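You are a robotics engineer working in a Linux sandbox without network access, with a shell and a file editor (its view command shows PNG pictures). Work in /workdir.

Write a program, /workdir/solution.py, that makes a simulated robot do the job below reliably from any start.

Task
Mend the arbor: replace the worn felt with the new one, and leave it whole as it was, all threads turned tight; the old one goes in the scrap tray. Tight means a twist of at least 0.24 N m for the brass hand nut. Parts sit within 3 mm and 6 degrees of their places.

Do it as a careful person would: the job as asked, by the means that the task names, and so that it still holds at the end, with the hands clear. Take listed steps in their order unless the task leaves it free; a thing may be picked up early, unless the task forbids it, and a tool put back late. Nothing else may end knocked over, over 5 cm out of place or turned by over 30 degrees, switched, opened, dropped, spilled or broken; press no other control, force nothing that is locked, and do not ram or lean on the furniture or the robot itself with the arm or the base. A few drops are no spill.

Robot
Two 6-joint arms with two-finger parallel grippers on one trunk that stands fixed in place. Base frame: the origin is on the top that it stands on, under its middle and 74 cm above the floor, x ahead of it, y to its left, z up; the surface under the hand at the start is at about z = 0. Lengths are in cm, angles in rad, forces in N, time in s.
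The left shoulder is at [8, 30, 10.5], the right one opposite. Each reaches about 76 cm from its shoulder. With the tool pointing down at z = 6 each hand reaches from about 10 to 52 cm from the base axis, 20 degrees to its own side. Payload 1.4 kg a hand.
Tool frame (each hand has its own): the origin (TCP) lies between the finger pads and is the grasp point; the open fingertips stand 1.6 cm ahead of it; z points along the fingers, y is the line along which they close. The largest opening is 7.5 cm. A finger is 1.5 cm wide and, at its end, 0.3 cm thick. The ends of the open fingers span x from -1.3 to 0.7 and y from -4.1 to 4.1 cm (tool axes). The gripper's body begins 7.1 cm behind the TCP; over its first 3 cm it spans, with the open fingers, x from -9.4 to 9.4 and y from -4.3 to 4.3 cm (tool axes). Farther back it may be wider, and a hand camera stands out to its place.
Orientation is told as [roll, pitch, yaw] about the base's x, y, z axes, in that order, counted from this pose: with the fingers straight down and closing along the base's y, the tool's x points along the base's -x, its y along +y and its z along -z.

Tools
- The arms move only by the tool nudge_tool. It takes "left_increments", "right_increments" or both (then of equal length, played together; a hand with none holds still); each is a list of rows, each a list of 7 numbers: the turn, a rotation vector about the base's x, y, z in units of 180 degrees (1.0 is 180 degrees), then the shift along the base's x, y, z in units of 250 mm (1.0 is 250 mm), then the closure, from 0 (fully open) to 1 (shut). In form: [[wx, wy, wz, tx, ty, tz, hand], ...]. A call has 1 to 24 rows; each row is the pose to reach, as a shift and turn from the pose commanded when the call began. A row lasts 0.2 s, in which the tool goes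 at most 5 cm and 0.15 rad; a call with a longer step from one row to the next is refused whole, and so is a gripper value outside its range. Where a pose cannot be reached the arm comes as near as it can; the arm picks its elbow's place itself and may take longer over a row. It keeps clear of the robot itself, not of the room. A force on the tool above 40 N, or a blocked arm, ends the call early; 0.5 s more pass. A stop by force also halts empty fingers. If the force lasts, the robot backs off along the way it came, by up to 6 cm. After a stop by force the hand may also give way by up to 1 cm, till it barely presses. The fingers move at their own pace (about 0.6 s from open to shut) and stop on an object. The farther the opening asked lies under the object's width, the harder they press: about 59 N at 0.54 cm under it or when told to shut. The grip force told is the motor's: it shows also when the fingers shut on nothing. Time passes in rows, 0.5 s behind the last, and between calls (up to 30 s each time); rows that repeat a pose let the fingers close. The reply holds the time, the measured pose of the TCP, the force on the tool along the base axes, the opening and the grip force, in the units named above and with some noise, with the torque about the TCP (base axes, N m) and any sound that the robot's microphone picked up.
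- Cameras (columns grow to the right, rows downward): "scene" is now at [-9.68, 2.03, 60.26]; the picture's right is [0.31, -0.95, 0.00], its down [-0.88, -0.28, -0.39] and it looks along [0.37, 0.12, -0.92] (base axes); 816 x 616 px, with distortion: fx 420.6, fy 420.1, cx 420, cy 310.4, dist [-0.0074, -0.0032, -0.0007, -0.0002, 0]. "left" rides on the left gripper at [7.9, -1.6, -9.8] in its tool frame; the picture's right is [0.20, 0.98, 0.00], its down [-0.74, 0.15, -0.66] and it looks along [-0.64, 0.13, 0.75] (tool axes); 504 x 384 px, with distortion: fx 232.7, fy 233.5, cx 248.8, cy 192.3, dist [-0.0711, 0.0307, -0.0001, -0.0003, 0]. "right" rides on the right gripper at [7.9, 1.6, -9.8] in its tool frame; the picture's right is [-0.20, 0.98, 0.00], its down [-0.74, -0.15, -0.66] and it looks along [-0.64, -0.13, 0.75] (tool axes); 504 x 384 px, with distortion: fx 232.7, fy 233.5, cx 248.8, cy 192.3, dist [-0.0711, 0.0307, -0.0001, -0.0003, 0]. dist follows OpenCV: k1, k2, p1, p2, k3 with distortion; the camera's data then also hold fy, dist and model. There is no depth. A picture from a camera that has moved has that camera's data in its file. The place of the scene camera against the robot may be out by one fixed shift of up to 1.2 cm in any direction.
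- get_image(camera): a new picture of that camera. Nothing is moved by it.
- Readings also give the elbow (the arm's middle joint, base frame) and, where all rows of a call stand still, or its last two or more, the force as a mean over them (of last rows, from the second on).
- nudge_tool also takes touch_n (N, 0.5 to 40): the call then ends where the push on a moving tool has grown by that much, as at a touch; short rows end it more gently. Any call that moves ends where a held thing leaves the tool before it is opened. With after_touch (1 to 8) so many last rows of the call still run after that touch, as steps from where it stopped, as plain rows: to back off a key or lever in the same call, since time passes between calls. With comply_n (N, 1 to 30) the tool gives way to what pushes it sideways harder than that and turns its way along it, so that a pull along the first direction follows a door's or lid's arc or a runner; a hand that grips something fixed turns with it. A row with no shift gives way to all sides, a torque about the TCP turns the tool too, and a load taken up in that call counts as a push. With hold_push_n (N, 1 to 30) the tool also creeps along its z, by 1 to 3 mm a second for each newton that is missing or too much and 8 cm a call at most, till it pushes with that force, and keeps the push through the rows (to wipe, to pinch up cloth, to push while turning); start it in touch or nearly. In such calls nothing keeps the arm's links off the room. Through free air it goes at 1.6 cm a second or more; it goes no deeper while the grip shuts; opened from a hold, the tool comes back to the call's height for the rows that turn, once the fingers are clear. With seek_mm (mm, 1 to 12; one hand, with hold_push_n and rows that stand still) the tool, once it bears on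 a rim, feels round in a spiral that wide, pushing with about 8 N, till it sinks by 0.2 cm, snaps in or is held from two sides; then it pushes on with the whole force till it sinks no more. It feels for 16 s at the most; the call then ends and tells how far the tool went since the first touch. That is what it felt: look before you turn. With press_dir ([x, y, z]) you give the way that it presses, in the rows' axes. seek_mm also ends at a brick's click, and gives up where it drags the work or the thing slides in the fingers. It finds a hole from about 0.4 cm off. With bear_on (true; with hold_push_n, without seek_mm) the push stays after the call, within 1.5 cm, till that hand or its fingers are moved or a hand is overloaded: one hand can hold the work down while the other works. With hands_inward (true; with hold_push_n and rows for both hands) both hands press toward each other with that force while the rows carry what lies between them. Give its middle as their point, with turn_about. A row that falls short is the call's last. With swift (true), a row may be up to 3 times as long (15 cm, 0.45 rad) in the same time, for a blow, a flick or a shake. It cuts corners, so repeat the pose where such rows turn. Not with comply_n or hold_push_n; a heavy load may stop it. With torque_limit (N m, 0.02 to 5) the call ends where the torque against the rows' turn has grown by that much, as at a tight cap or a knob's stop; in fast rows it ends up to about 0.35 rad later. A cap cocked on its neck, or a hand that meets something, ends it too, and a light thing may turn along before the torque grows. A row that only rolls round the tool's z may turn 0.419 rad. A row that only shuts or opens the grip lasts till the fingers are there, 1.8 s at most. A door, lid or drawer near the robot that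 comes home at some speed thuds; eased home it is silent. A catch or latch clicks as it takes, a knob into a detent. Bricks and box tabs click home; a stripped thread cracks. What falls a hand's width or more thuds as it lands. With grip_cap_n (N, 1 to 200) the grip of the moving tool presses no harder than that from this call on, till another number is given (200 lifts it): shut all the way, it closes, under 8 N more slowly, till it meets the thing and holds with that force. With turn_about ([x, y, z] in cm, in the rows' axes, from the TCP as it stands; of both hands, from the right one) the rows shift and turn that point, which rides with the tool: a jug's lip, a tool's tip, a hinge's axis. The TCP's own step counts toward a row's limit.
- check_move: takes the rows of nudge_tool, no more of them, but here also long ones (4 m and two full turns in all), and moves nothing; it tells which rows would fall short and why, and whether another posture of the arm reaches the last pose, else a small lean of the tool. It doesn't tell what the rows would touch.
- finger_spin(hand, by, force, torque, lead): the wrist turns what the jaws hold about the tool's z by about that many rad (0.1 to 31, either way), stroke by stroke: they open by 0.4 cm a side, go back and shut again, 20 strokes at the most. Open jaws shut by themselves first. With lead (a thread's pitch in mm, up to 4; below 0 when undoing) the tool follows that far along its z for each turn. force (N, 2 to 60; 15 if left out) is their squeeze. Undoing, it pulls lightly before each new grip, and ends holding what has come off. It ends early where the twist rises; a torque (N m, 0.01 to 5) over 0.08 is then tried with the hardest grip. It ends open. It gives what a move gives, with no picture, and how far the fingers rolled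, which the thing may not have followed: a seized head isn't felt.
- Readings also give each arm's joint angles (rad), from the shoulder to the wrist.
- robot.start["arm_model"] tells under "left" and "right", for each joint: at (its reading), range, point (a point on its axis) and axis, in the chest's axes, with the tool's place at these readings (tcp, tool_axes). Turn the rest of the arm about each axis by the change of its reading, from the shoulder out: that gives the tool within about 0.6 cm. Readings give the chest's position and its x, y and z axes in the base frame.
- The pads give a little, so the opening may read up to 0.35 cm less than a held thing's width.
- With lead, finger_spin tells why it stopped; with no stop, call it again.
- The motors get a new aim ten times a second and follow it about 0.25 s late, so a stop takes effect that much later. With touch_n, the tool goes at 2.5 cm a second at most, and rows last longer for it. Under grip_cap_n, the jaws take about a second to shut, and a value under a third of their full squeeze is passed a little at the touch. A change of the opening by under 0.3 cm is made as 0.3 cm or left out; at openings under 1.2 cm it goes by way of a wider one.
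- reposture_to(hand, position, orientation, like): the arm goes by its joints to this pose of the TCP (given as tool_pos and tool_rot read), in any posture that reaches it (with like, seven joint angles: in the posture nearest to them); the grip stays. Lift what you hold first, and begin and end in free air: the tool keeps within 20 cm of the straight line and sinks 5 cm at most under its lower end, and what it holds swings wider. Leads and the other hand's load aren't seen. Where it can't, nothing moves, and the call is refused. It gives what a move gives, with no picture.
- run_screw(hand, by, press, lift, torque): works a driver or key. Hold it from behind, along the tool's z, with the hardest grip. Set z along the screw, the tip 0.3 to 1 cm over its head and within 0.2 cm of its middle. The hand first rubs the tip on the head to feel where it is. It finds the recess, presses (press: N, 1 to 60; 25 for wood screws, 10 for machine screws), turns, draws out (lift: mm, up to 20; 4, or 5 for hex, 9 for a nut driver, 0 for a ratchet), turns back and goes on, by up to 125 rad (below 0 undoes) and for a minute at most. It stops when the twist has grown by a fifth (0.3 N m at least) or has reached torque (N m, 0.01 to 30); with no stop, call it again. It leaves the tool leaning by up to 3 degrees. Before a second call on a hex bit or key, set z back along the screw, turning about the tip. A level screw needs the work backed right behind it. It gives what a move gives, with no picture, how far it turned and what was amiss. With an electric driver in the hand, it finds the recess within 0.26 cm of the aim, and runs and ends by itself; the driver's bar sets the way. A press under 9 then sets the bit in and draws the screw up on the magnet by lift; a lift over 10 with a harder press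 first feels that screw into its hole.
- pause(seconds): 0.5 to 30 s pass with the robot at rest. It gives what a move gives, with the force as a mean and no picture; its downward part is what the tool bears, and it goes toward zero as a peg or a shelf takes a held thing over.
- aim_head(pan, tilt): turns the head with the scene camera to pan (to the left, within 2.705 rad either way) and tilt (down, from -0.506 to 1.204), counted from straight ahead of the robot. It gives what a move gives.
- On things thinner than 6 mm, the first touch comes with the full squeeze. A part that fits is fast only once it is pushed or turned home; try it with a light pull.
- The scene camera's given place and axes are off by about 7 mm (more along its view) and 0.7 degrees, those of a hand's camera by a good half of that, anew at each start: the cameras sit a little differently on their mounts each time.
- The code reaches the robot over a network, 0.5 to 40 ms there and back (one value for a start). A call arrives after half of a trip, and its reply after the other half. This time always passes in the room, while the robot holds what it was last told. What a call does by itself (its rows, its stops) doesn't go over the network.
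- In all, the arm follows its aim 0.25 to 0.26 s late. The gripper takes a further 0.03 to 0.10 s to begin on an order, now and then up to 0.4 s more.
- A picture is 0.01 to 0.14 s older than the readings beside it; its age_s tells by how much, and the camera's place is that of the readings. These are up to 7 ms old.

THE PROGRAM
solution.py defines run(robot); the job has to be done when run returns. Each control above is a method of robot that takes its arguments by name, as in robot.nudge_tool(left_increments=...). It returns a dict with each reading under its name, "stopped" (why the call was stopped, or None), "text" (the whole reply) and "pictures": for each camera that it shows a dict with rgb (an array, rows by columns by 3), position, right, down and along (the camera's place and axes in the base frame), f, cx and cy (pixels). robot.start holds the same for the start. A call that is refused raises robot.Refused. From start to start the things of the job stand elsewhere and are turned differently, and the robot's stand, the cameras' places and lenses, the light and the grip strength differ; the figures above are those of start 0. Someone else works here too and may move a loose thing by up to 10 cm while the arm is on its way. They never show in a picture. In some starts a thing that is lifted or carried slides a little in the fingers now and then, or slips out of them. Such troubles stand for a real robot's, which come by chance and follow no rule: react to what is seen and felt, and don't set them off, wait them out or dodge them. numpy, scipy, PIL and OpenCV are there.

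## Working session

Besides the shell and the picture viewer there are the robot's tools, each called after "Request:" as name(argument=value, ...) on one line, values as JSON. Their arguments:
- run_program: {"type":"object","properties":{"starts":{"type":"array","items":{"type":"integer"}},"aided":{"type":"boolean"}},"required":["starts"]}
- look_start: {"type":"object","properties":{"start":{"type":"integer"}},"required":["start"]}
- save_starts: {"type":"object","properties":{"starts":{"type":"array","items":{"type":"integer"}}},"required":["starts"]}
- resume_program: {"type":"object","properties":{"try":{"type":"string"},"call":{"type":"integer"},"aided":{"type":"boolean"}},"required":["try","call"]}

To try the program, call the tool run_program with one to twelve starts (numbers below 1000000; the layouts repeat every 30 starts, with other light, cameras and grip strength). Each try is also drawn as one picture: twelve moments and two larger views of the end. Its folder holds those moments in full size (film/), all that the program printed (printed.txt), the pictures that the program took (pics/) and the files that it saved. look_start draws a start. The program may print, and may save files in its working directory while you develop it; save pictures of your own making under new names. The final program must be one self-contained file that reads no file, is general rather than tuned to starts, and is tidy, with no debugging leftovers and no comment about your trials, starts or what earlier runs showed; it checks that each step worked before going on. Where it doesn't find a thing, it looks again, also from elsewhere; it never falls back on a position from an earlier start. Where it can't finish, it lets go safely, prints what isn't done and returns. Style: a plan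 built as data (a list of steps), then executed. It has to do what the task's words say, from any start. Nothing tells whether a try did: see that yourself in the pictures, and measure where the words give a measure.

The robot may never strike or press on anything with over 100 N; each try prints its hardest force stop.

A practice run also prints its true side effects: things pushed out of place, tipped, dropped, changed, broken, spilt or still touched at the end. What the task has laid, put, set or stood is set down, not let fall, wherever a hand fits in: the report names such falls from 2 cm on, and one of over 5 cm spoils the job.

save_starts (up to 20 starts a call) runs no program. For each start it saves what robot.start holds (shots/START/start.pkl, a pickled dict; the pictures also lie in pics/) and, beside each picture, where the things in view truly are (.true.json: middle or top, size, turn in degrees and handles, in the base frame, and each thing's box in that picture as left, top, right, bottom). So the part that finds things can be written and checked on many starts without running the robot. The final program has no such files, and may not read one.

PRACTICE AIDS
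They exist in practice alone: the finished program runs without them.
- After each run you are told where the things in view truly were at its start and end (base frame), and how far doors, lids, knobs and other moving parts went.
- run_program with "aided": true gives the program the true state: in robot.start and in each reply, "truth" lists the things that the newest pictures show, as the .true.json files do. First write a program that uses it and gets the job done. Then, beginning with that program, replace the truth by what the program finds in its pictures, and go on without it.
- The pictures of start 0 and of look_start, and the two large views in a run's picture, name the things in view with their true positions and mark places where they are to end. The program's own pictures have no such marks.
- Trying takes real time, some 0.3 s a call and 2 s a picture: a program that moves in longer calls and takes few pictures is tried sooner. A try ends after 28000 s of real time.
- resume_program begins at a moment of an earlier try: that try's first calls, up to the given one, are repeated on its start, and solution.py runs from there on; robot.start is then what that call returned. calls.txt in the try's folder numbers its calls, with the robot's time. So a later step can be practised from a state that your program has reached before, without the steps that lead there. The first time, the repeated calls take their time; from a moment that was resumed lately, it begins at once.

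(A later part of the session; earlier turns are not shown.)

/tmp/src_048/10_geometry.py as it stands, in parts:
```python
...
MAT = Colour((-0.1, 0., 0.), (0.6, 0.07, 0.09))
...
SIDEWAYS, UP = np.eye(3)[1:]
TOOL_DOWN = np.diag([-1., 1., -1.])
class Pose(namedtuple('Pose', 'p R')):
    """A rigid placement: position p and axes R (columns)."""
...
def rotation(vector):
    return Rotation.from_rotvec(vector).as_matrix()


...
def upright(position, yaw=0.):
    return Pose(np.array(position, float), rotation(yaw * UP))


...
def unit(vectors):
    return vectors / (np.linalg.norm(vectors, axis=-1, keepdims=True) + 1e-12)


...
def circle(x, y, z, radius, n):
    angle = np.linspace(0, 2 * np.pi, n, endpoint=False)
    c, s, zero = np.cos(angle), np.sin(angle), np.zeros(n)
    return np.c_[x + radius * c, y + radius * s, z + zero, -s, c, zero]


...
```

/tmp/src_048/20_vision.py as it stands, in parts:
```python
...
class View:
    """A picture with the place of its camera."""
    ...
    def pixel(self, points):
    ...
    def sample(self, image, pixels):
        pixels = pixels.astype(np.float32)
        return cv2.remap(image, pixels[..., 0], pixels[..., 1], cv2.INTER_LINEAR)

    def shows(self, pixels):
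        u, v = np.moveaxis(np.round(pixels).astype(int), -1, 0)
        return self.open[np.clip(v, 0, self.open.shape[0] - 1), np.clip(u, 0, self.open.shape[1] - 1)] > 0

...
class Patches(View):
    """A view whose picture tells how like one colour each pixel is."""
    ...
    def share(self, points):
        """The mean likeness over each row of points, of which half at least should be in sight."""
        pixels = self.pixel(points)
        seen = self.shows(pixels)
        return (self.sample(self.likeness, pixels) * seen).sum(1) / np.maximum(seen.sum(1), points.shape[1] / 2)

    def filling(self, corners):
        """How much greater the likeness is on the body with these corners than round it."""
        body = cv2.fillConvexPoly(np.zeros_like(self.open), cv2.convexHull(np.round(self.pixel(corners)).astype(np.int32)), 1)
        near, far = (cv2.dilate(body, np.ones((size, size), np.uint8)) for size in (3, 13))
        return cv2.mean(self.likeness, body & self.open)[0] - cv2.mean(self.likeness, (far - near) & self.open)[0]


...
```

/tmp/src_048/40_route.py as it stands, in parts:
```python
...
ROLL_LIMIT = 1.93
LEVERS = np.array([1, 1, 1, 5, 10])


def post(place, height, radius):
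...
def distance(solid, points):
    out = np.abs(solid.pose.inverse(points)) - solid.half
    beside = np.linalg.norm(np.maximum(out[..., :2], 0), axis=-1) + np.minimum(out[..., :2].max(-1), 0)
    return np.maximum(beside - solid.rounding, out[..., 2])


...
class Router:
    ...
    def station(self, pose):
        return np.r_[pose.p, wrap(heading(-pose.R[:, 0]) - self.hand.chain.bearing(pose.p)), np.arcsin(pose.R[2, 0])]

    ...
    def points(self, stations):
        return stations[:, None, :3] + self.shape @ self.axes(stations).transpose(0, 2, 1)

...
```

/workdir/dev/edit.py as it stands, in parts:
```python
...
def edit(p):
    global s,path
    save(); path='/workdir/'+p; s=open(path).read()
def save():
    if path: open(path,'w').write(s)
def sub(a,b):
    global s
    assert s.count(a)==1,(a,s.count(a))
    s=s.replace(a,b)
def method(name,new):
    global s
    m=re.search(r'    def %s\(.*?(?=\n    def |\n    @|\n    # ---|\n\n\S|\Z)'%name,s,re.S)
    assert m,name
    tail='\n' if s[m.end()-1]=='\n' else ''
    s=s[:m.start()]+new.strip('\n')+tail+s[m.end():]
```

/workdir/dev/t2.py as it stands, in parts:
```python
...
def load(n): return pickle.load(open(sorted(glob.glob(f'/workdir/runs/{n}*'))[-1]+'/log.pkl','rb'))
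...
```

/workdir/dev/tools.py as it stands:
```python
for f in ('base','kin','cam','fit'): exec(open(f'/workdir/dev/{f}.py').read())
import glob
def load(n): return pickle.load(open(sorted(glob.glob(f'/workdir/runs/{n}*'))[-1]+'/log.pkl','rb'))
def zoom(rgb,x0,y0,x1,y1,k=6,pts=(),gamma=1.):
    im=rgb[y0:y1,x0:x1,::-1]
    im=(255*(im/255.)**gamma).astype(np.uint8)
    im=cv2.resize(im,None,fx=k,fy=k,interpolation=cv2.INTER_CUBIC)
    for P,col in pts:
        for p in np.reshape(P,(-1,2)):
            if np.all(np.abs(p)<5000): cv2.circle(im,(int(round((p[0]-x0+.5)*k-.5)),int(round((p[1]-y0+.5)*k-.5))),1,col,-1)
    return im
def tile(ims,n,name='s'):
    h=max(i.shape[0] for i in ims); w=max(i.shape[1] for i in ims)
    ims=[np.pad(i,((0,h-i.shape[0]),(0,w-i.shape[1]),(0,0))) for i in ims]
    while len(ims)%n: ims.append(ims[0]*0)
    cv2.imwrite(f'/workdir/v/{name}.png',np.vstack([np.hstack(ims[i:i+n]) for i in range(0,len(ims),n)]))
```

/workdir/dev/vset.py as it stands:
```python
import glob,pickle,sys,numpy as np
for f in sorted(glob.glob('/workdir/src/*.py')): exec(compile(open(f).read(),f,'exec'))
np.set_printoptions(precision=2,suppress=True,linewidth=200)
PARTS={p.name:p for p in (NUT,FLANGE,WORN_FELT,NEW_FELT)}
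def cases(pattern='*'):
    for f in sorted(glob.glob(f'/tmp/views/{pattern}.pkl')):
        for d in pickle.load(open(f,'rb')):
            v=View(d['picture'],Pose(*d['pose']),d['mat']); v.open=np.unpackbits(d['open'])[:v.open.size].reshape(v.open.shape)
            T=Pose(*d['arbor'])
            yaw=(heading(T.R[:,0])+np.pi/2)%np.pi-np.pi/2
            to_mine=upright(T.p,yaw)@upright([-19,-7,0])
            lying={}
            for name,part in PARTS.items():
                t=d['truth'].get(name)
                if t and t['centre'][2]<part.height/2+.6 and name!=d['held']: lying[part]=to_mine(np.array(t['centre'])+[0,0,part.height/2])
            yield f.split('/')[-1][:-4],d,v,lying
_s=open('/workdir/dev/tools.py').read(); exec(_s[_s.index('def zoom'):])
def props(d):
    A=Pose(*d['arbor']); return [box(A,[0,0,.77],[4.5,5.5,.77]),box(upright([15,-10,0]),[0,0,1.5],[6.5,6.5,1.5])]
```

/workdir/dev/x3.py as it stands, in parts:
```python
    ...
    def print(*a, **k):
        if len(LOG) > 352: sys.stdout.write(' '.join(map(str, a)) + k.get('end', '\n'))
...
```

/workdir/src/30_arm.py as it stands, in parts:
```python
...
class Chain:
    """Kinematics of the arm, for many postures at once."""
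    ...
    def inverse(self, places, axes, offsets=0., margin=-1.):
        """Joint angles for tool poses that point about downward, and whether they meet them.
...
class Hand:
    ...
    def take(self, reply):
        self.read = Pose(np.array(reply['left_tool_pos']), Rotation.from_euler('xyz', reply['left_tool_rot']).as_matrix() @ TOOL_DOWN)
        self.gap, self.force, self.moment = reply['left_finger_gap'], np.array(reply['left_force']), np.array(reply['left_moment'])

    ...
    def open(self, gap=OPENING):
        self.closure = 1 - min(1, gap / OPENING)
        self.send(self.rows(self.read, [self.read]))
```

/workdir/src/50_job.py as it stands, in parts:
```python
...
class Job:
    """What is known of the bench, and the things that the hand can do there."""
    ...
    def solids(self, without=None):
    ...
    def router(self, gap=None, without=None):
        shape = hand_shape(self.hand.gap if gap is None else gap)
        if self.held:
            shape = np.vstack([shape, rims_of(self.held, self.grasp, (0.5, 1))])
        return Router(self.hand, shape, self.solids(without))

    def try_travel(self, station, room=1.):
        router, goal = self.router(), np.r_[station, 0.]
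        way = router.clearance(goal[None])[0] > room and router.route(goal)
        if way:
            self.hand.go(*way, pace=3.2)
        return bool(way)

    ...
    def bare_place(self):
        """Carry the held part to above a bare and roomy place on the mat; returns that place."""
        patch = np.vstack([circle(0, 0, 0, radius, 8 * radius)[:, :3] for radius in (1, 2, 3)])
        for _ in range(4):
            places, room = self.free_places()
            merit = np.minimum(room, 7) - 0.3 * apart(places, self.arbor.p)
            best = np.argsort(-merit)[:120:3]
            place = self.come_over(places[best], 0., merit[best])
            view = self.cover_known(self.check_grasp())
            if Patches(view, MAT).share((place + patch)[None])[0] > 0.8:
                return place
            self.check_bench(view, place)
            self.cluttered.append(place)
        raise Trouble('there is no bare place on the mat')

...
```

View /tmp/a.png

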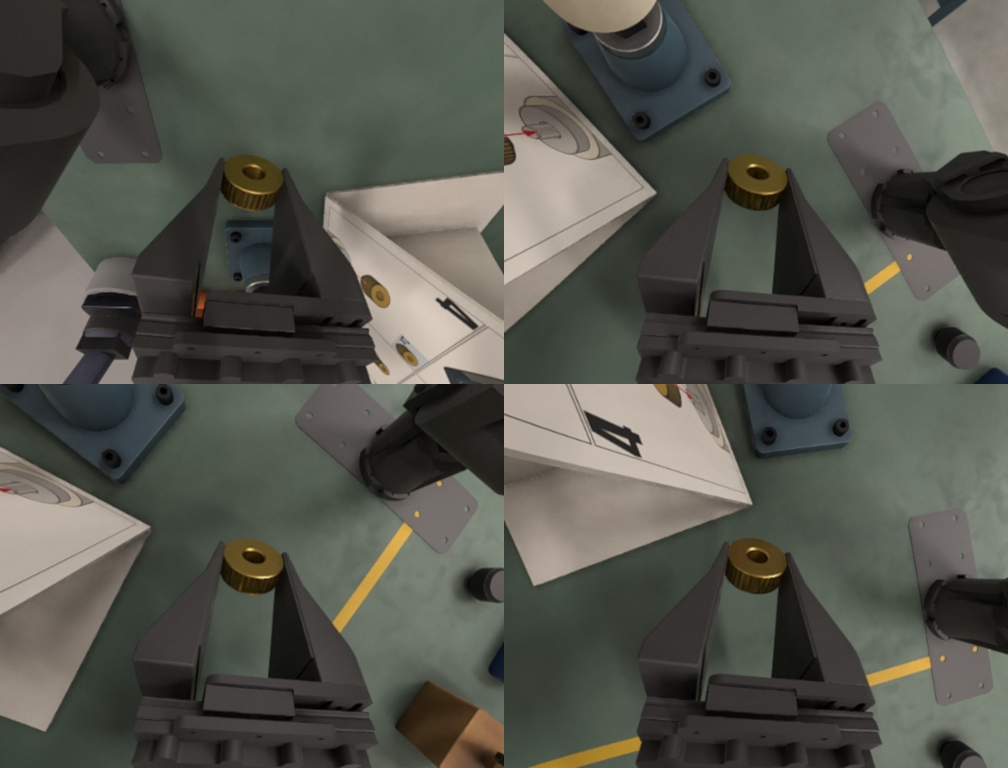

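```bash
cd /workdir; cat > /tmp/wr.py <<'EOF'
exec(open('/workdir/dev/vset.py').read())
from PIL import Image
L=pickle.load(open('runs/044_start12/log.pkl','rb'))
c=Chain(L[0][2]); out=[]; last=None; seen=[]
def wrist(tool):
    C=tool([-4.4,0,-16.6]); n=unit(np.cross(UP,C-c.points[0])); z=tool.R[:,2]
    a=unit(np.cross(z,n)); u=np.cross(a,n)
    if a@(C-c.points[0])<0: a=-a
    if u[2]<0: u=-u
    return C,a,n,u
for i,(n,kw,r) in enumerate(L):
    if 'left_tool_pos' in r: last=r
    p=r.get('pictures',{}).get('scene')
    if p and n in('get_image','start'):
        tool=Pose(np.array(last['left_tool_pos']), Rotation.from_euler('xyz', last['left_tool_rot']).as_matrix() @ TOOL_DOWN)
        key=tuple(np.round(np.r_[tool.p/5,p['along'][1]*5]))
        if key in seen: continue
        seen.append(key)
        v=View(p); im=v.rgb.copy(); im=(255*(im/255)**.6).astype(np.uint8); im=cv2.resize(im,None,fx=2,fy=2); C,a,n_,u=wrist(tool)
        for q,rad in ((C,4),(C+5*a,4),(C+8*a,4),(C+7.4*u,4.5),(tool([-4.4,0,-12]),4)):
            px=2*v.pixel(q); cv2.circle(im,tuple(px.astype(int)),int(2*v.focal[0]*rad/v.pose.inverse(q)[2]),(255,0,0),1); cv2.circle(im,tuple(px.astype(int)),2,(255,255,0),-1)
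        m=(2*v.pixel(C)).astype(int); pad=np.pad(im,((250,250),(250,250),(0,0)))
        if 0<m[0]<im.shape[1] and 0<m[1]<im.shape[0]: out.append(pad[m[1]:m[1]+500,m[0]:m[0]+500])
print(len(out)); out=(out+[out[0]*0]*6)[:6]
Image.fromarray(np.vstack([np.hstack(out[:3]),np.hstack(out[3:6])])).save('/tmp/a.png')
EOF
python3 /tmp/wr.py
```

```text
8
```

View /tmp/a.png

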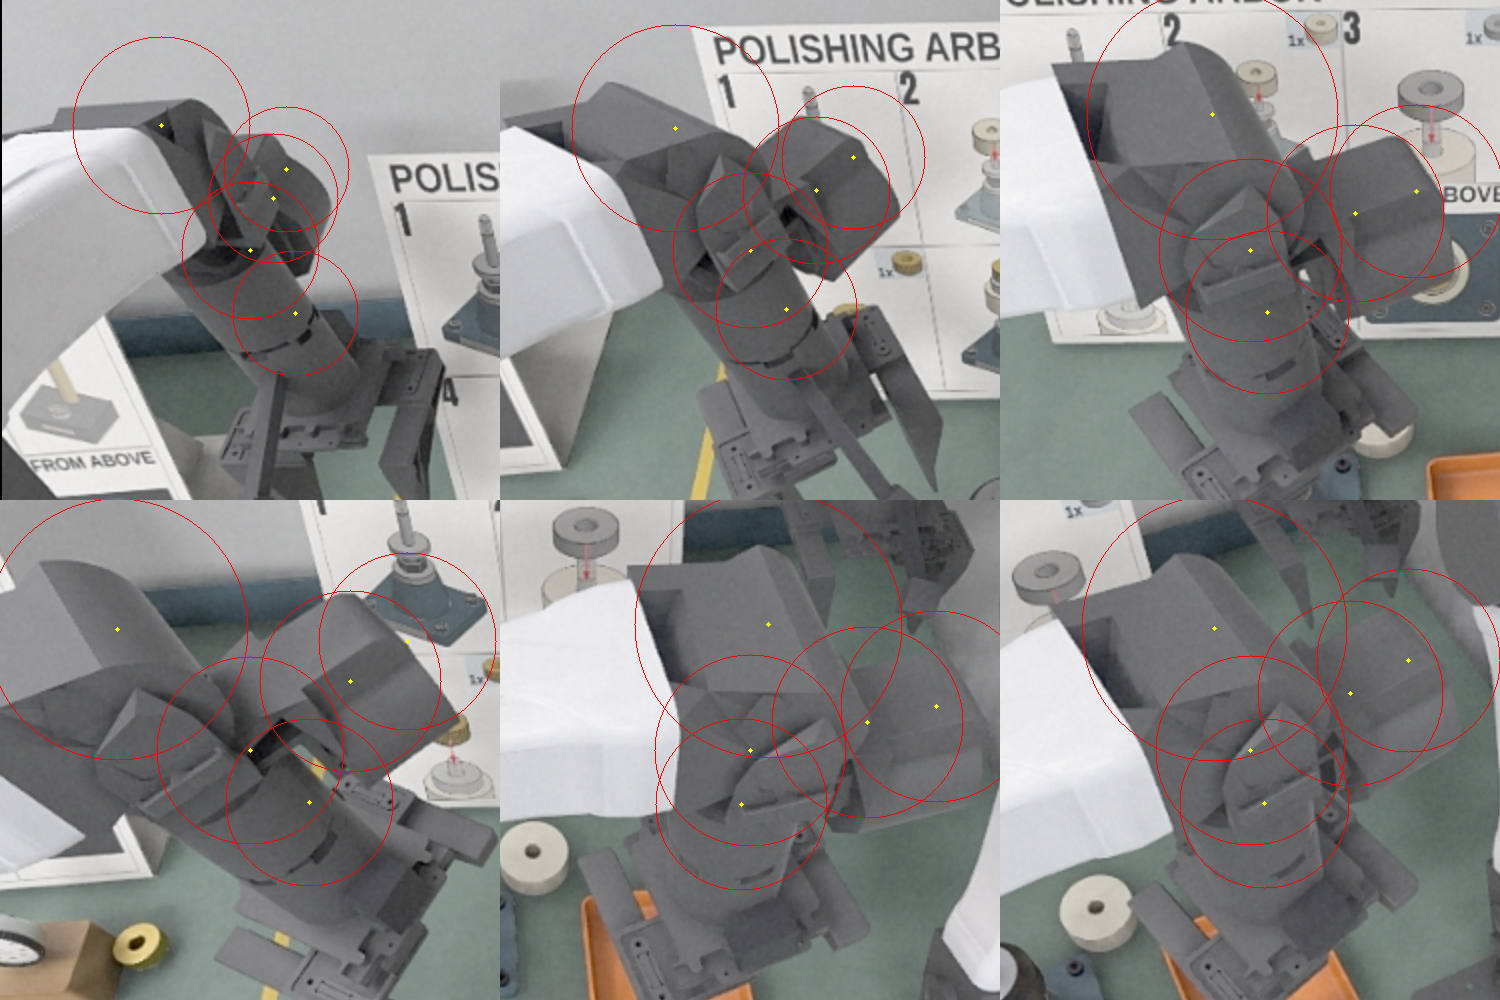

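```bash
cd /workdir; cat > /tmp/e.py <<'EOF'
exec(open('/workdir/dev/edit.py').read())
edit('src/40_route.py')
sub("LEVERS = np.array([1, 1, 1, 5, 10])\n","LEVERS = np.array([1, 1, 1, 5, 10])\nWRIST, WRIST_RADIUS = np.array([-4.4, 0, -16.6]), 4.\n")
method('clearance','''
    def wrists(self, stations):
        """The middles of balls that hold the wrist's motors, one of which stands out away from the shoulder."""
        axes = self.axes(stations)
        middles, back = stations[:, :3] + axes @ WRIST, -axes[:, :, 2]
        across = unit(np.cross(UP, middles - self.hand.chain.points[0]))
        outward = unit(np.cross(across, back))
        return middles[:, None] + np.stack([-4 * back, 0 * back, 3.5 * outward, 7 * outward, 7.4 * np.cross(outward, across)], 1)

    def clearance(self, stations):
        points = np.concatenate([self.points(stations), self.wrists(stations)], 1)
        radii = np.where(np.arange(points.shape[1]) < len(self.shape), 0, WRIST_RADIUS)
        return np.min([(distance(solid, points) - radii).min(1) for solid in self.solids], 0)
''')
edit('src/20_vision.py')
sub('''    def filling(self, corners):''','''    def lack(self, points):
        """The share of the points that are in sight and have another colour."""
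        pixels = self.pixel(points)
        return np.mean((1 - self.sample(self.likeness, pixels[None])[0]) * self.shows(pixels))

    def filling(self, corners):''')
edit('src/50_job.py')
sub("if Patches(view, MAT).share((place + patch)[None])[0] > 0.8:","if Patches(view, MAT).lack(place + patch) < 0.14:")
save()
EOF
python3 /tmp/e.py; cat > /tmp/wc.py <<'EOF'
exec(open('/workdir/dev/vset.py').read())
class R:
    pass
for f in sorted(glob.glob(f'/workdir/runs/{sys.argv[1]}*/log.pkl')):
    L=pickle.load(open(f,'rb')); r=R(); r.start=L[0][2]; job=Job(r)
    lf=[t for t in L[0][2]['truth'] if t['name']=='leaflet' and t['centre'][1]<50][0]
    yaw=np.radians(lf['yaw']+90); c=np.array(lf['centre'])
    # bottom edge middle from the true bounding box middle
    job.leaflet=upright(np.r_[c[:2],0]-rotation(yaw*UP)@[9.65,0,0],yaw); job.arbor=upright([19,7,0]); job.tray=upright([15,-10,0])
    S=job.solids(); rt=job.router(); st=[]; ids=[]
    for i,(n,kw,rep) in enumerate(L):
        if n=='nudge_tool':
            job.hand.take(rep); st.append(rt.station(job.hand.read)); ids.append(i)
    st=np.array(st); W=rt.wrists(st); P=rt.points(st)
    d=np.array([(distance(s,W)-4).min(1) for s in S]); h=np.array([distance(s,P).min(1) for s in S])
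    g=lambda d,k:'%.1f@%d'%(d[k].min(),ids[d[k].min(0).argmin()])
    print(f.split('/')[-2],'wrist: leaflet',g(d,[2,3]),'beyond',g(d,[4]),'mast',g(d,[9,10,11]),'shoulder',g(d,[1,12,13]),'rest',g(d,list(range(14,len(S)))),'| hand: leaflet',g(h,[2,3]),'mast',g(h,[9,10,11]),'shoulder',g(h,[1,12,13]))
EOF
grep -n "def leaflet_face" -A12 src/10_geometry.py; python3 /tmp/wc.py 049; python3 /tmp/wc.py 044
```

```text
257:def leaflet_face():
258-    return np.array([on_leaflet(*point[:2]) for point in grid((-LEAFLET_HALF_WIDTH, LEAFLET_HALF_WIDTH), (0, LEAFLET_LENGTH), 0.7)])
259-
260-
261-def finger_outline(gap):
262-    pieces = []
263-    for side in (-1, 1):
264-        corner = (FINGER_EDGE + [0, gap / 2, 0]) * [1, side, 1]
265-        pieces += [line(a, b, n) for a, b, n in zip(corner, corner[1:], (24, 5, 2, 12, 18))]
266-    return lambda eye: np.vstack(pieces)
267-
049_start10 wrist: leaflet 3.8@2 beyond 7.1@145 mast -2.6@190 shoulder 5.6@187 rest 3.1@166 | hand: leaflet 1.5@2 mast -0.1@190 shoulder 2.3@187
049_start13 wrist: leaflet 1.6@171 beyond 12.2@2 mast 0.9@147 shoulder 8.0@145 rest 5.1@143 | hand: leaflet 1.3@2 mast 0.3@146 shoulder 2.6@168
049_start17 wrist: leaflet -5.1@261 beyond 4.4@241 mast 2.7@224 shoulder 5.8@203 rest -2.0@225 | hand: leaflet -0.0@229 mast 1.2@168 shoulder 0.4@250
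049_start18 wrist: leaflet -0.5@2 beyond 12.3@2 mast 0.6@117 shoulder 4.8@116 rest 5.0@167 | hand: leaflet -0.7@2 mast 2.4@116 shoulder 0.5@114
049_start19 wrist: leaflet 1.2@112 beyond 11.7@334 mast 2.9@138 shoulder 5.3@143 rest 3.5@171 | hand: leaflet 1.6@112 mast 0.9@143 shoulder 0.7@143
049_start21 wrist: leaflet 1.2@2 beyond 8.8@112 mast -0.8@139 shoulder 7.1@148 rest 5.2@122 | hand: leaflet 0.5@2 mast 0.6@145 shoulder 3.2@148
049_start23 wrist: leaflet -0.7@2 beyond 12.3@2 mast 7.5@201 shoulder 4.8@206 rest 0.3@206 | hand: leaflet -0.8@2 mast 3.6@96 shoulder 0.8@206
049_start24 wrist: leaflet 5.6@2 beyond 12.3@2 mast 0.9@113 shoulder 5.3@175 rest 3.2@140 | hand: leaflet 1.7@142 mast 2.2@175 shoulder 1.7@175
049_start25 wrist: leaflet 3.7@165 beyond 2.9@174 mast 2.3@98 shoulder 5.2@143 rest 3.8@206 | hand: leaflet 1.3@165 mast -0.1@212 shoulder 2.4@144
049_start26 wrist: leaflet 2.2@2 beyond 8.4@109 mast 4.6@202 shoulder 5.8@202 rest 2.6@200 | hand: leaflet 0.3@2 mast 1.1@204 shoulder 2.1@202
049_start3 wrist: leaflet -2.7@242 beyond 8.3@277 mast 0.1@159 shoulder 5.2@271 rest 2.2@145 | hand: leaflet 0.8@194 mast 2.1@168 shoulder -0.2@139
049_start8 wrist: leaflet 1.2@172 beyond 2.6@2 mast 1.8@143 shoulder 5.6@144 rest 4.7@196 | hand: leaflet 0.1@173 mast 0.7@141 shoulder 2.1@144
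044_start10 wrist: leaflet 3.8@2 beyond 11.9@182 mast 3.3@156 shoulder 5.5@243 rest 1.3@243 | hand: leaflet 1.5@2 mast 0.3@216 shoulder 0.8@243
044_start11 wrist: leaflet 0.1@2 beyond 11.2@462 mast 1.1@137 shoulder 5.6@128 rest 3.4@155 | hand: leaflet 0.8@2 mast 0.1@215 shoulder 2.5@120
044_start12 wrist: leaflet 4.4@2 beyond 12.2@2 mast 9.5@357 shoulder 9.2@112 rest 8.0@91 | hand: leaflet 5.2@2 mast 5.8@357 shoulder 4.1@443
044_start14 wrist: leaflet 2.3@2 beyond 7.0@199 mast 8.3@248 shoulder 5.1@163 rest 0.8@235 | hand: leaflet -0.5@163 mast 4.3@137 shoulder 0.7@246
044_start15 wrist: leaflet 4.3@2 beyond 12.3@2 mast 3.7@122 shoulder 5.6@104 rest 2.2@244 | hand: leaflet 4.8@2 mast 0.3@213 shoulder 2.3@104
044_start16 wrist: leaflet -0.7@2 beyond 12.3@2 mast 10.5@44 shoulder 10.3@186 rest 5.4@159 | hand: leaflet -0.6@2 mast 6.1@171 shoulder 2.4@178
044_start2 wrist: leaflet 3.8@2 beyond 12.3@2 mast 4.4@166 shoulder 5.8@165 rest 2.6@159 | hand: leaflet 4.1@2 mast 1.2@166 shoulder 1.9@165
044_start4 wrist: leaflet 0.7@120 beyond 12.3@2 mast 6.6@104 shoulder 4.8@244 rest 0.3@244 | hand: leaflet 0.9@2 mast 2.9@105 shoulder 0.7@244
044_start5 wrist: leaflet 1.5@2 beyond 6.3@143 mast 3.4@172 shoulder 7.1@170 rest 3.1@111 | hand: leaflet -0.2@2 mast 0.0@172 shoulder 3.2@174
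044_start6 wrist: leaflet 2.2@2 beyond 12.3@2 mast 6.8@116 shoulder 8.8@91 rest 6.9@91 | hand: leaflet 2.0@2 mast 4.7@114 shoulder 4.9@91
044_start7 wrist: leaflet 1.1@2 beyond 12.3@2 mast 3.7@122 shoulder 6.3@218 rest 1.3@171 | hand: leaflet 2.0@153 mast 0.6@123 shoulder 2.4@218
044_start9 wrist: leaflet -1.4@2 beyond 12.3@2 mast -1.6@93 shoulder 4.9@114 rest 2.7@168 | hand: leaflet -0.7@2 mast -0.3@218 shoulder 2.0@115
```

```bash
cd /workdir; cat dev/geo.py /tmp/g.py; echo ----; cat /tmp/w.py
```

```text
# offline geometry: a Job with true places
import glob,pickle,json,sys,time,numpy as np
for f in sorted(glob.glob('/workdir/src/*.py')): exec(compile(open(f).read(),f,'exec'))
np.set_printoptions(precision=2,suppress=True,linewidth=220)
class Fake:
    def __init__(s,k): s.start=pickle.load(open(f'/workdir/shots/{k}/start.pkl','rb'))
    def check_move(s,**k): return {'text':''}
def layout(k):
    T=json.load(open(f'/workdir/shots/{k}/pics/000_scene.true.json')); T=T if isinstance(T,list) else T.get('things',T)
    job=Job(Fake(k)); job.arbor=upright([19,7,0]); job.tray=upright([15,-10,0])
    l=[t for t in T if t['name']=='leaflet' and t['centre'][1]<50][0]
    job.leaflet=upright([*l['centre'][:2],0],np.radians(l['yaw']+90))@upright([-9.65,0,0])
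    felt=np.array([*[t for t in T if t['name']=='new felt'][0]['centre'][:2],2.5])
    job.loose={NEW_FELT:upright(felt)}
    return job
def put_hand(job,st):
    job.hand.read=job.router().poses(np.array([[*st,0][:5]],float))[0]
exec(open('/workdir/dev/geo.py').read())
for k in map(int,sys.argv[1:]):
    job=layout(k); out=[]; hand=job.hand; t0=time.time()
    def go(*way,**kw):
        R=job.router(); st=np.array([R.station(p) for p in in_steps([hand.tool,*way],.7,.1)]); room=R.clearance(st)
        hand.read=way[-1]; out.append('(%.1f)'%room.min())
    hand.go=go
    def hold(part): job.held,job.grasp,hand.gap=part,grasp_of(part),2*part.radius
    try:
        for part in (NUT,FLANGE):
            del job.stack[part]; put_hand(job,[19,7,HOVER,0]); hold(part)
            places, room = job.free_places(); merit = np.minimum(room, 7) - 0.3 * apart(places, job.arbor.p); best = np.argsort(-merit)[:120:3]
            p=job.come_over(places[best],0.,merit[best]); job.loose[part]=upright(p+part.height*UP); job.held=None; hand.gap=7.5
            out.append('%s room %.1f'%(p[:2],room[apart(places,p).argmin()])); job.travel([19,7,HOVER,0])
        job.stack={}; hold(WORN_FELT); job.come_over([job.tray.p],TRAY_FLOOR); job.held=None
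        for part in (NEW_FELT,FLANGE,NUT):
            hand.gap=min(7.5,2*part.radius+1.7); st,d=job.come_to_pick(part); out.append('%s r%.1f l%.2f d%.1f %.1f'%(part.name[:3],st[3],st[4],d,job.router(without=part).clearance(st[None])[0]))
            del job.loose[part]; hold(part); job.travel([19,7,HOVER+.3,0]); job.held=None; job.stack[part]=part.seat+part.height
    except Trouble as e: out.append('FAIL %s'%e)
    print(k,*out,'%.0fs'%(time.time()-t0),flush=True)
----
exec(open('/workdir/dev/geo.py').read())
for k in range(30):
    job=layout(k); job.loose={}; hand=job.hand; out=[]
    def go(*way,**kw):
        R=job.router(); st=np.array([R.station(p) for p in in_steps([hand.tool,*way],.7,.1)]); room=R.clearance(st)
        hand.read=way[-1]; out.append('(%.1f %.1f %s)'%(room.min(),room[-1],way[-1].p))
    hand.go=go; hand.open=lambda *a:None
    for roll in (1.2,-1):
        put_hand(job,[19,7,HOVER+.5,roll]); job.withdraw()
    print(k,*out)
```

```bash
cd /workdir; (OMP_NUM_THREADS=1 timeout 560 python3 /tmp/g.py $(seq 0 14) > /tmp/g0.txt &) ; OMP_NUM_THREADS=1 timeout 560 python3 /tmp/g.py $(seq 15 29) > /tmp/g1.txt; sleep 8; cat /tmp/g0.txt /tmp/g1.txt
```

```text
0 (1.3) [ 6. 11.] room 7.5 (2.1) (1.5) [28. 23.] room 7.1 (2.1) (1.1) (2.4) new r1.0 l0.00 d1.8 2.5 (1.3) (2.1) ste r0.9 l0.00 d0.8 2.6 (1.7) (2.1) bra r1.2 l0.00 d1.4 1.5 (1.7) 8s
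1 (1.3) [ 6. 11.] room 7.5 (2.1) (1.5) [25. 27.] room 6.8 (2.1) (1.1) (2.7) new r0.7 l0.00 d1.8 2.7 (1.2) (2.1) ste r0.2 l0.00 d0.8 3.3 (1.7) (2.1) bra r1.2 l0.00 d1.4 1.5 (1.7) 8s
2 (1.3) [16. 19.] room 6.3 (2.1) (1.5) [ 6. 11.] room 7.5 (2.1) (1.1) (2.9) new r0.7 l0.00 d1.8 2.8 (1.4) (2.1) ste r1.2 l0.00 d0.8 1.5 (1.9) (2.1) bra r0.6 l0.00 d1.4 2.5 (1.7) 8s
3 (1.3) [22. 20.] room 7.5 (2.2) (1.3) [29.  6.] room 5.5 (1.9) (1.1) (2.5) new r0.5 l-0.35 d1.8 1.3 (1.4) (2.0) ste r-0.5 l0.00 d0.8 1.7 (1.9) (2.1) bra r0.0 l0.00 d1.4 2.6 (1.5) 8s
4 (1.3) [ 6. 11.] room 7.5 (2.1) (1.5) [25. 29.] room 6.9 (2.1) (1.1) (2.9) new r0.8 l0.00 d1.8 2.7 (1.2) (2.1) ste r0.0 l0.00 d0.8 2.8 (1.7) (2.1) bra r1.2 l0.00 d1.4 1.5 (1.7) 8s
5 (1.3) [18. 20.] room 7.4 (2.2) (1.5) [ 6. 11.] room 7.5 (2.1) (1.1) (2.6) new r0.8 l0.00 d1.8 2.8 (1.2) (2.1) ste r1.2 l0.00 d0.8 1.5 (1.9) (2.0) bra r0.5 l0.00 d1.4 2.6 (1.7) 8s
6 (1.3) [19. 19.] room 6.5 (2.2) (1.5) [ 6. 11.] room 7.5 (2.1) (1.1) (2.9) new r-1.1 l0.00 d1.8 2.5 (1.3) (2.1) ste r1.2 l0.00 d0.8 1.5 (1.9) (2.1) bra r0.5 l0.00 d1.4 2.6 (1.5) 8s
7 (1.3) [22. 20.] room 7.5 (2.2) (1.5) [ 6. 11.] room 7.5 (2.1) (1.1) (2.9) new r0.9 l0.00 d1.8 2.0 (1.4) (2.1) ste r1.2 l0.00 d0.8 1.5 (1.9) (2.1) bra r0.0 l0.00 d1.4 2.6 (1.5) 8s
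8 (1.3) [20. 20.] room 7.5 (2.2) (1.3) [21. 30.] room 8.0 (2.2) (1.1) (2.0) new r-1.6 l0.00 d1.8 0.6 (1.4) (2.1) ste r0.6 l0.00 d0.8 3.2 (1.7) (2.1) bra r0.6 l0.00 d1.4 2.7 (1.5) 9s
9 (1.3) [ 6. 11.] room 7.5 (2.1) (1.5) [16. 19.] room 5.5 (2.1) (1.1) (2.6) new r-1.9 l0.00 d1.8 2.5 (1.4) (2.1) ste r0.8 l0.00 d0.8 2.7 (1.7) (2.1) bra r1.2 l0.00 d1.4 1.5 (1.7) 8s
10 (1.3) [17. 20.] room 6.9 (2.0) (1.5) [ 6. 11.] room 7.5 (2.1) (1.1) (2.7) new r0.5 l0.00 d1.8 3.1 (1.2) (2.1) ste r1.2 l0.00 d0.8 1.5 (1.8) (2.0) bra r0.6 l0.00 d1.4 3.1 (1.7) 8s
11 (1.3) [28. -3.] room 6.2 (2.1) (1.5) [ 6. 11.] room 7.5 (2.1) (1.1) (2.7) new r1.6 l0.00 d1.8 2.3 (1.4) (2.1) ste r1.2 l0.00 d0.8 1.5 (1.9) (2.1) bra r0.9 l0.00 d1.4 2.6 (1.7) 9s
12 (1.3) [22. 20.] room 7.5 (2.2) (1.5) [ 6. 11.] room 7.5 (2.1) (1.1) (2.9) new r0.8 l0.00 d1.8 2.5 (1.4) (2.1) ste r1.2 l0.00 d0.8 1.5 (1.9) (2.1) bra r0.0 l0.00 d1.4 2.6 (1.5) 8s
13 (1.3) [21. 20.] room 7.5 (2.2) (1.5) [21. 29.] room 7.2 (2.2) (1.1) (1.3) new r-1.3 l0.00 d1.8 0.8 (1.3) (2.1) ste r0.6 l0.00 d0.8 3.2 (1.7) (2.1) bra r0.3 l0.00 d1.4 2.9 (1.5) 9s
14 (1.3) [19. 29.] room 6.8 (2.1) (1.5) [17. 19.] room 5.6 (2.1) (1.1) (1.7) new r0.7 l0.00 d1.8 1.0 (1.3) (2.1) ste r1.0 l0.00 d0.8 1.2 (1.7) (2.1) bra r0.7 l0.00 d1.4 3.0 (1.7) 9s
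15 (1.3) [17. 19.] room 6.2 (2.1) (1.5) [ 6. 11.] room 7.5 (2.1) (1.1) (2.9) new r0.0 l0.00 d1.8 3.3 (1.3) (2.1) ste r1.2 l0.00 d0.8 1.5 (1.9) (2.1) bra r0.6 l0.00 d1.4 2.6 (1.7) 8s
16 (1.3) [30.  5.] room 6.5 (2.1) (1.5) [ 6. 11.] room 7.5 (2.1) (1.1) (2.9) new r0.5 l0.00 d1.8 3.1 (1.3) (2.1) ste r1.2 l0.00 d0.8 1.5 (1.9) (2.1) bra r-0.4 l0.00 d1.4 3.0 (1.7) 7s
17 (1.3) [16. 19.] room 6.3 (2.1) (1.5) [ 6. 11.] room 7.5 (2.1) (1.1) (2.6) new r0.4 l0.00 d1.8 2.7 (1.3) (2.1) ste r1.2 l0.00 d0.8 1.5 (1.9) (2.1) bra r0.6 l0.00 d1.4 2.5 (1.7) 7s
18 (1.3) [30. -1.] room 6.5 (2.1) (1.5) [ 6. 11.] room 7.5 (2.1) (1.1) (2.9) new r0.8 l0.00 d1.8 2.5 (1.2) (2.1) ste r1.2 l0.00 d0.8 1.5 (1.9) (2.1) bra r-0.5 l0.00 d1.4 3.2 (1.7) 7s
19 (1.3) [16. 19.] room 6.1 (2.1) (1.5) [19. 27.] room 6.7 (2.2) (1.1) (1.8) new r1.9 l0.00 d1.8 0.7 (1.4) (2.1) ste r0.7 l0.00 d0.8 3.1 (1.7) (2.1) bra r0.8 l0.00 d1.4 1.7 (1.7) 8s
20 (1.3) [21. 20.] room 7.5 (2.2) (1.5) [20. 29.] room 7.2 (2.1) (1.1) (1.3) new r-0.9 l0.00 d1.8 0.9 (1.3) (2.1) ste r0.6 l0.00 d0.8 2.5 (1.7) (2.1) bra r0.3 l0.00 d1.4 2.9 (1.5) 8s
21 (1.3) [18. 20.] room 7.1 (2.2) (1.5) [20. 28.] room 6.4 (2.2) (1.1) (1.3) new r0.1 l0.00 d1.8 0.5 (1.3) (2.1) ste r0.6 l0.00 d0.8 2.6 (1.7) (2.0) bra r0.8 l0.00 d1.4 2.6 (1.7) 7s
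22 (1.3) [21. 20.] room 7.5 (2.2) (1.5) [27. 17.] room 4.9 (2.1) (1.1) (2.3) new r-0.9 l0.00 d1.8 2.2 (1.4) (2.0) ste r0.4 l0.00 d0.8 1.8 (1.8) (2.1) bra r0.3 l0.00 d1.4 2.9 (1.5) 11s
23 (1.3) [ 6. 11.] room 7.5 (2.1) (1.5) [26. 28.] room 7.0 (2.1) (1.1) (2.9) new r0.6 l0.00 d1.8 2.5 (1.2) (2.1) ste r0.0 l0.00 d0.8 3.9 (1.7) (2.1) bra r1.2 l0.00 d1.4 1.5 (1.7) 8s
24 (1.3) [18. 20.] room 7.5 (2.2) (1.5) [ 6. 11.] room 7.5 (2.1) (1.1) (2.9) new r-1.9 l0.00 d1.8 2.1 (1.4) (2.1) ste r1.2 l0.00 d0.8 1.5 (1.9) (2.0) bra r0.5 l0.00 d1.4 2.6 (1.7) 8s
25 (1.3) [ 6. 11.] room 7.5 (2.1) (1.5) [27. 29.] room 7.6 (2.1) (1.1) (2.4) new r0.7 l0.00 d1.8 2.4 (1.2) (2.1) ste r0.1 l0.00 d0.8 2.8 (1.7) (2.1) bra r1.2 l0.00 d1.4 1.5 (1.7) 9s
26 (1.3) [ 6. 11.] room 7.5 (2.1) (1.4) [22. 33.] room 7.2 (2.1) (1.1) (2.8) new r0.6 l0.00 d1.8 2.7 (1.3) (2.1) ste r0.5 l0.00 d0.8 2.8 (1.8) (2.1) bra r1.2 l0.00 d1.4 1.5 (1.7) 9s
27 (1.3) [21. 20.] room 7.5 (2.2) (1.5) [28. -3.] room 6.1 (2.1) (1.1) (1.3) new r-1.5 l0.00 d1.8 1.2 (1.3) (2.1) ste r-1.7 l0.00 d0.8 2.1 (1.7) (2.1) bra r0.3 l0.00 d1.4 2.9 (1.5) 8s
28 (1.3) [ 6. 11.] room 7.5 (2.1) (1.5) [19. 28.] room 7.2 (2.2) (1.1) (2.7) new r1.4 l0.00 d1.8 1.8 (1.3) (2.1) ste r0.7 l0.00 d0.8 3.0 (1.7) (2.1) bra r1.2 l0.00 d1.4 1.5 (1.7) 9s
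29 (1.3) [21. 20.] room 7.5 (2.2) (1.5) [23. 29.] room 7.4 (2.1) (1.1) (1.1) new r-1.1 l0.00 d1.8 1.1 (1.1) (2.1) ste r0.4 l0.00 d0.8 2.4 (1.7) (2.1) bra r0.3 l0.00 d1.4 2.9 (1.5) 9s
```

```bash
cd /workdir; grep -n "TROUBLE\|grasp \[\| find .*axis\|^recover\|^pick_up\|come_to_pick =\|set_down\|come_over =\|pic left \[\|enter_sp" runs/049_start3/trace.txt | awk -F: '$1>215' | cut -c1-170 | grep -v "find steel\|find new" | head -130
```

```text
217:    #126 pic left [('worn ', [19.1, 6.8, 15.5], 3)]
218:   grasp [-0.23  0.01 -0.19] tilt[ 0.5 -0. ] [(0.9, 87), (0.89, 87)]
223:come_over = [15.13 -9.79  0.4 ]
224:  #129 pic left [('worn ', [15.3, -9.5, 6.2], 1)]
225: grasp [-0.22  0.01 -0.2 ] tilt[ 0.5 -0. ] [(0.91, 87), (0.91, 87)]
226:set_down [14.93 -9.98  0.4 ]
231:  #134 pic left [('worn ', [15.1, -9.7, 1.7], 0)]
232:  find worn felt [14.91 -9.9   2.17] axis[-0.  0.  1.] [(0.94, 116)] 1
233:pick_up new felt
239: come_to_pick = ([12.33 14.98  2.19  0.51 -0.35],1.80)
241:   find brass hand nut [21.84 20.39  1.21] axis[0. 0. 1.] [(0.93, 121), (0.7, 143)] 2
245:   find brass hand nut [21.36 20.36  1.44] axis[-0.  0.  1.] [(0.97, 124), (0.59, 128)] 2
249:   find brass hand nut [21.46 20.4   1.39] axis[-0.  0.  1.] [(0.98, 133), (0.64, 135)] 2
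253:  find brass hand nut [21.33 20.3   1.37] axis[-0.  0.  1.] [(0.88, 108), (0.73, 97)] 2
258:   #148 pic left [('new f', [12.9, 14.8, 6.7], 0)]
259:  grasp [-0.71  0.   -0.21] tilt[-19.  -0.] [(0.86, 85), (0.86, 85)]
260:recover . new felt
265: come_over = [ 8. 11.  0.]
266:   #151 pic left [('new f', [8.6, 10.9, 6.6], 1)]
267:  grasp [-0.7  -0.   -0.23] tilt[-19.  -0.] [(0.87, 85), (0.87, 85)]
268: set_down [ 8. 11.  0.]
273:   #156 pic left [('new f', [8.1, 11.4, 1.3], 0)]
275:pick_up new felt
281: come_to_pick = ([ 8.13 11.14  2.34 -0.81  0.  ],1.80)
296:   #170 pic left [('new f', [8.1, 11.3, 6.5], 0)]
297:  grasp [-0.15  0.01 -0.33] tilt[ 0.7 -0. ] [(0.95, 87), (0.97, 87)]
298:enter_spindle 0
301:    #172 pic left [('new f', [18.9, 6.8, 16.1], 3)]
302:   grasp [-0.14  0.   -0.32] tilt[ 0.7 -0. ] [(0.93, 87), (0.93, 87)]
305:    #174 pic left [('new f', [19.1, 6.8, 14.9], 1)]
306:   grasp [-0.14  0.   -0.33] tilt[ 0.7 -0.1] [(0.97, 87), (0.97, 86)]
309:    #176 pic left [('new f', [19.0, 7.0, 15.0], 1)]
310:   grasp [-0.14  0.   -0.32] tilt[ 0.7 -0.1] [(0.95, 87), (0.95, 87)]
313:   #178 pic left [('new f', [19.0, 7.0, 14.0], 1)]
314:  grasp [-0.13 -0.   -0.33] tilt[ 0.8 -0.1] [(0.91, 86), (0.91, 86)]
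319:  #182 pic left [('new f', [19.0, 7.0, 9.7], 0)]
323:pick_up steel flange
329: come_to_pick = ([28.79 16.32  1.85 -0.71  0.  ],0.85)
331:   find brass hand nut [21.75 20.56  1.21] axis[0. 0. 1.] [(0.86, 74), (0.38, 107)] 2
335:   find brass hand nut [21.75 20.48  1.21] axis[-0. -0.  1.] [(0.72, 83), (0.47, 119)] 2
339:   find brass hand nut [21.73 20.47  1.21] axis[-0. -0.  1.] [(0.73, 81), (0.46, 112)] 2
343:  find brass hand nut [21.73 20.48  1.21] axis[-0.  0.  1.] [(0.72, 78), (0.43, 108)] 2
348:   #197 pic left [('steel', [29.2, 16.2, 6.0], 0)]
349:  grasp [-0.46  0.03  0.79] tilt[ 0.3 -0. ] [(0.98, 87), (0.98, 87)]
350:enter_spindle 0
353:    #199 pic left [('steel', [19.1, 6.8, 16.1], 3)]
354:   grasp [-0.46  0.03  0.8 ] tilt[ 0.3 -0. ] [(0.93, 88), (0.93, 87)]
357:    #201 pic left [('steel', [19.2, 6.7, 14.3], 0)]
358:   grasp [-0.45  0.03  0.78] tilt[ 0.3 -0. ] [(0.94, 88), (0.95, 87)]
361:    #203 pic left [('steel', [18.9, 7.1, 14.5], 1)]
362:   grasp [-0.46  0.03  0.8 ] tilt[ 0.3 -0. ] [(0.9, 88), (0.91, 87)]
365:    #205 pic left [('steel', [18.9, 7.0, 14.4], 0)]
366:   grasp [-0.46  0.03  0.8 ] tilt[ 0.4 -0. ] [(0.91, 88), (0.91, 87)]
369:    #207 pic left [('steel', [19.0, 6.9, 14.4], 0)]
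370:   grasp [-0.46  0.03  0.8 ] tilt[ 0.4 -0. ] [(0.9, 89), (0.92, 87)]
374:   #210 pic left [('steel', [19.0, 7.1, 13.4], 0)]
375:  grasp [-0.45  0.03  0.83] tilt[ 0.4 -0. ] [(0.91, 87), (0.92, 85)]
380:  #214 pic left [('steel', [19.0, 7.0, 11.5], 0)]
384:pick_up brass hand nut
390: come_to_pick = ([21.67 20.25  2.05  0.1   0.  ],1.45)
392:   find brass hand nut [21.71 20.47  1.21] axis[-0. -0.  1.] [(0.85, 119), (0.54, 164), (0.4, 131)] 20
395:   find brass hand nut [21.76 20.46  1.21] axis[-0. -0.  1.] [(0.93, 117), (0.58, 160)] 2
398:  find brass hand nut [21.73 20.45  1.21] axis[-0. -0.  1.] [(0.93, 116), (0.58, 160), (0.14, 74)] 4
402:   #227 pic left [('brass', [22.2, 20.7, 6.5], 0)]
403:  grasp [-0.36  0.01  0.18] tilt[ 0.3 -0. ] [(0.96, 75), (0.95, 75)]
404:enter_spindle 1.60
407:   TROUBLE in travel the part slipped out of the fingers []
408:recover . brass hand nut
411: #231 pic left [('brass', [20.8, 25.2, 1.0], 180)]
412: find brass hand nut [20.54 25.07  0.9 ] axis[-0. -0. -1.] [(0.7, 118), (0.66, 162), (0.45, 125)] 40
413:pick_up brass hand nut
419: come_to_pick = ([20.88 24.82  1.63 -0.3   0.7 ],1.45)
421:   find brass hand nut [20.35 25.22  0.97] axis[-0.  0. -1.] [(0.88, 111), (0.81, 155), (0.29, 126)] 20
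424:   find brass hand nut [20.41 25.16  0.94] axis[-0. -0. -1.] [(0.76, 104), (0.74, 148), (0.31, 107)] 20
427:   find brass hand nut [20.43 25.18  0.95] axis[ 0. -0. -1.] [(0.77, 107), (0.75, 150), (0.25, 125)] 20
430:  find brass hand nut [20.46 25.15  0.93] axis[ 0.   -0.01 -1.  ] [(0.75, 106), (0.68, 149), (0.28, 124)] 20
434:   #245 pic left [('brass', [21.3, 25.1, 4.9], 171)]
435:  grasp [-0.8   0.01  1.65] tilt[-36.9  -0. ] [(0.68, 120), (0.79, 114)]
436:recover . brass hand nut
441:    TROUBLE in come_above the part slipped out of the fingers []
442:recover . brass hand nut
445: #251 pic left [('brass', [25.4, 13.2, 1.8], 90)]
446: find brass hand nut [24.92 13.37  1.83] axis[ 0.34  0.94 -0.01] [(0.72, 126), (0.72, 125), (0.71, 127)] 38
447:pick_up brass hand nut
454: come_to_pick = ([24.87 13.23  2.67  1.93  0.  ],1.45)
456:   find brass hand nut [25.12 12.83  1.85] axis[-0.37 -0.93 -0.  ] [(0.82, 134), (0.82, 134), (0.81, 134)] 38
459:   find brass hand nut [25.15 12.82  1.96] axis[-0.38 -0.92  0.02] [(0.75, 131), (0.75, 126), (0.72, 129)] 38
462:   find brass hand nut [25.15 12.79  1.97] axis[-0.35 -0.94 -0.02] [(0.8, 130), (0.79, 128), (0.78, 128)] 38
465:  find brass hand nut [25.11 12.78  1.83] axis[-0.37 -0.93  0.01] [(0.91, 117), (0.9, 116), (0.85, 117)] 20
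469:   #266 pic left [('brass', [25.1, 13.4, 6.4], 90)]
470:  grasp [-0.95 -0.    0.86] tilt[-57.3   0. ] [(0.57, 105), (0.25, 126), (0.57, 100)]
471:recover . brass hand nut
476: come_over = [23. 20.  0.]
477:   #269 pic left [('brass', [23.5, 19.2, 7.4], 130)]
478:  grasp [-0.92 -0.    0.84] tilt[-57.3  -0. ] [(0.54, 103), (0.3, 127), (0.55, 100)]
479: set_down [23. 20.  0.]
484:   #274 pic left [('brass', [23.3, 21.3, 1.0], 180)]
485:   find brass hand nut [22.62 21.59  0.7 ] axis[-0.01 -0.   -1.  ] [(0.94, 143), (0.82, 117)] 2
486:pick_up brass hand nut
492: come_to_pick = ([23.17 22.23  1.94  1.32  0.7 ],0.80)
494:   find brass hand nut [22.84 21.18  1.  ] axis[ 0.  0. -1.] [(0.88, 152), (0.83, 108)] 2
497:   find brass hand nut [22.89 21.12  0.9 ] axis[ 0. -0. -1.] [(0.91, 151), (0.81, 108)] 2
500:  find brass hand nut [22.9  21.07  0.76] axis[ 0.  0. -1.] [(0.82, 152), (0.82, 110), (0.3, 124)] 20
504:   #286 pic left [('brass', [23.4, 21.4, 5.9], 180)]
505:  grasp [-0.55 -0.01  1.97] tilt[-37.1   0. ] [(0.83, 126), (0.85, 124)]
506:recover . brass hand nut
512: come_over = [23. 20.  0.]
513:   #290 pic left [('brass', [23.2, 19.4, 6.8], 101)]
514:  grasp [-0.62 -0.01  2.07] tilt[-37.1   0. ] [(0.88, 124), (0.9, 124)]
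515: set_down [23. 20.  0.]
520:   #295 pic left [('brass', [23.5, 20.7, 1.8], 90)]
521:   find brass hand nut [22.82 20.66  1.87] axis[ 0.22 -0.97 -0.02] [(0.9, 162), (0.89, 162), (0.83, 116)] 22
522:pick_up brass hand nut
528: come_to_pick = ([22.78 20.81  2.71 -0.81  0.  ],1.45)
530:   find brass hand nut [23.07 20.58  1.96] axis[ 0.21 -0.98  0.01] [(0.66, 134), (0.66, 134), (0.65, 133)] 20
533:   find brass hand nut [23.02 20.55  2.02] axis[ 0.21 -0.98 -0.03] [(0.76, 136), (0.75, 134), (0.72, 134)] 20
536:  find brass hand nut [23.1  20.6   1.98] axis[ 0.23 -0.97 -0.02] [(0.86, 140), (0.86, 140), (0.86, 140)] 20
540:   #307 pic left [('brass', [23.3, 20.8, 6.5], 90)]
541:  grasp [-0.84  0.    0.73] tilt[-57.3  -0. ] [(0.84, 105), (0.85, 105)]
542:recover . brass hand nut
547: come_over = [23. 20.  0.]
548:   #310 pic left [('brass', [23.6, 19.5, 7.0], 51)]
549:  grasp [-0.86  0.01  0.78] tilt[-57.3  -0. ] [(0.86, 105), (0.87, 105)]
550: set_down [23. 20.  0.]
555:   #315 pic left [('brass', [23.1, 21.9, 1.0], 0)]
556:   find brass hand nut [22.52 22.12  1.21] axis[0. 0. 1.] [(0.98, 117), (0.48, 141)] 2
557:pick_up brass hand nut
563: come_to_pick = ([22.39 22.04  2.05  1.02  0.  ],1.45)
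565:   find brass hand nut [22.75 21.78  1.21] axis[-0. -0.  1.] [(0.86, 120), (0.6, 164)] 2
568:   find brass hand nut [22.73 21.75  1.21] axis[ 0. -0.  1.] [(0.94, 118), (0.62, 161), (0.19, 83)] 4
```

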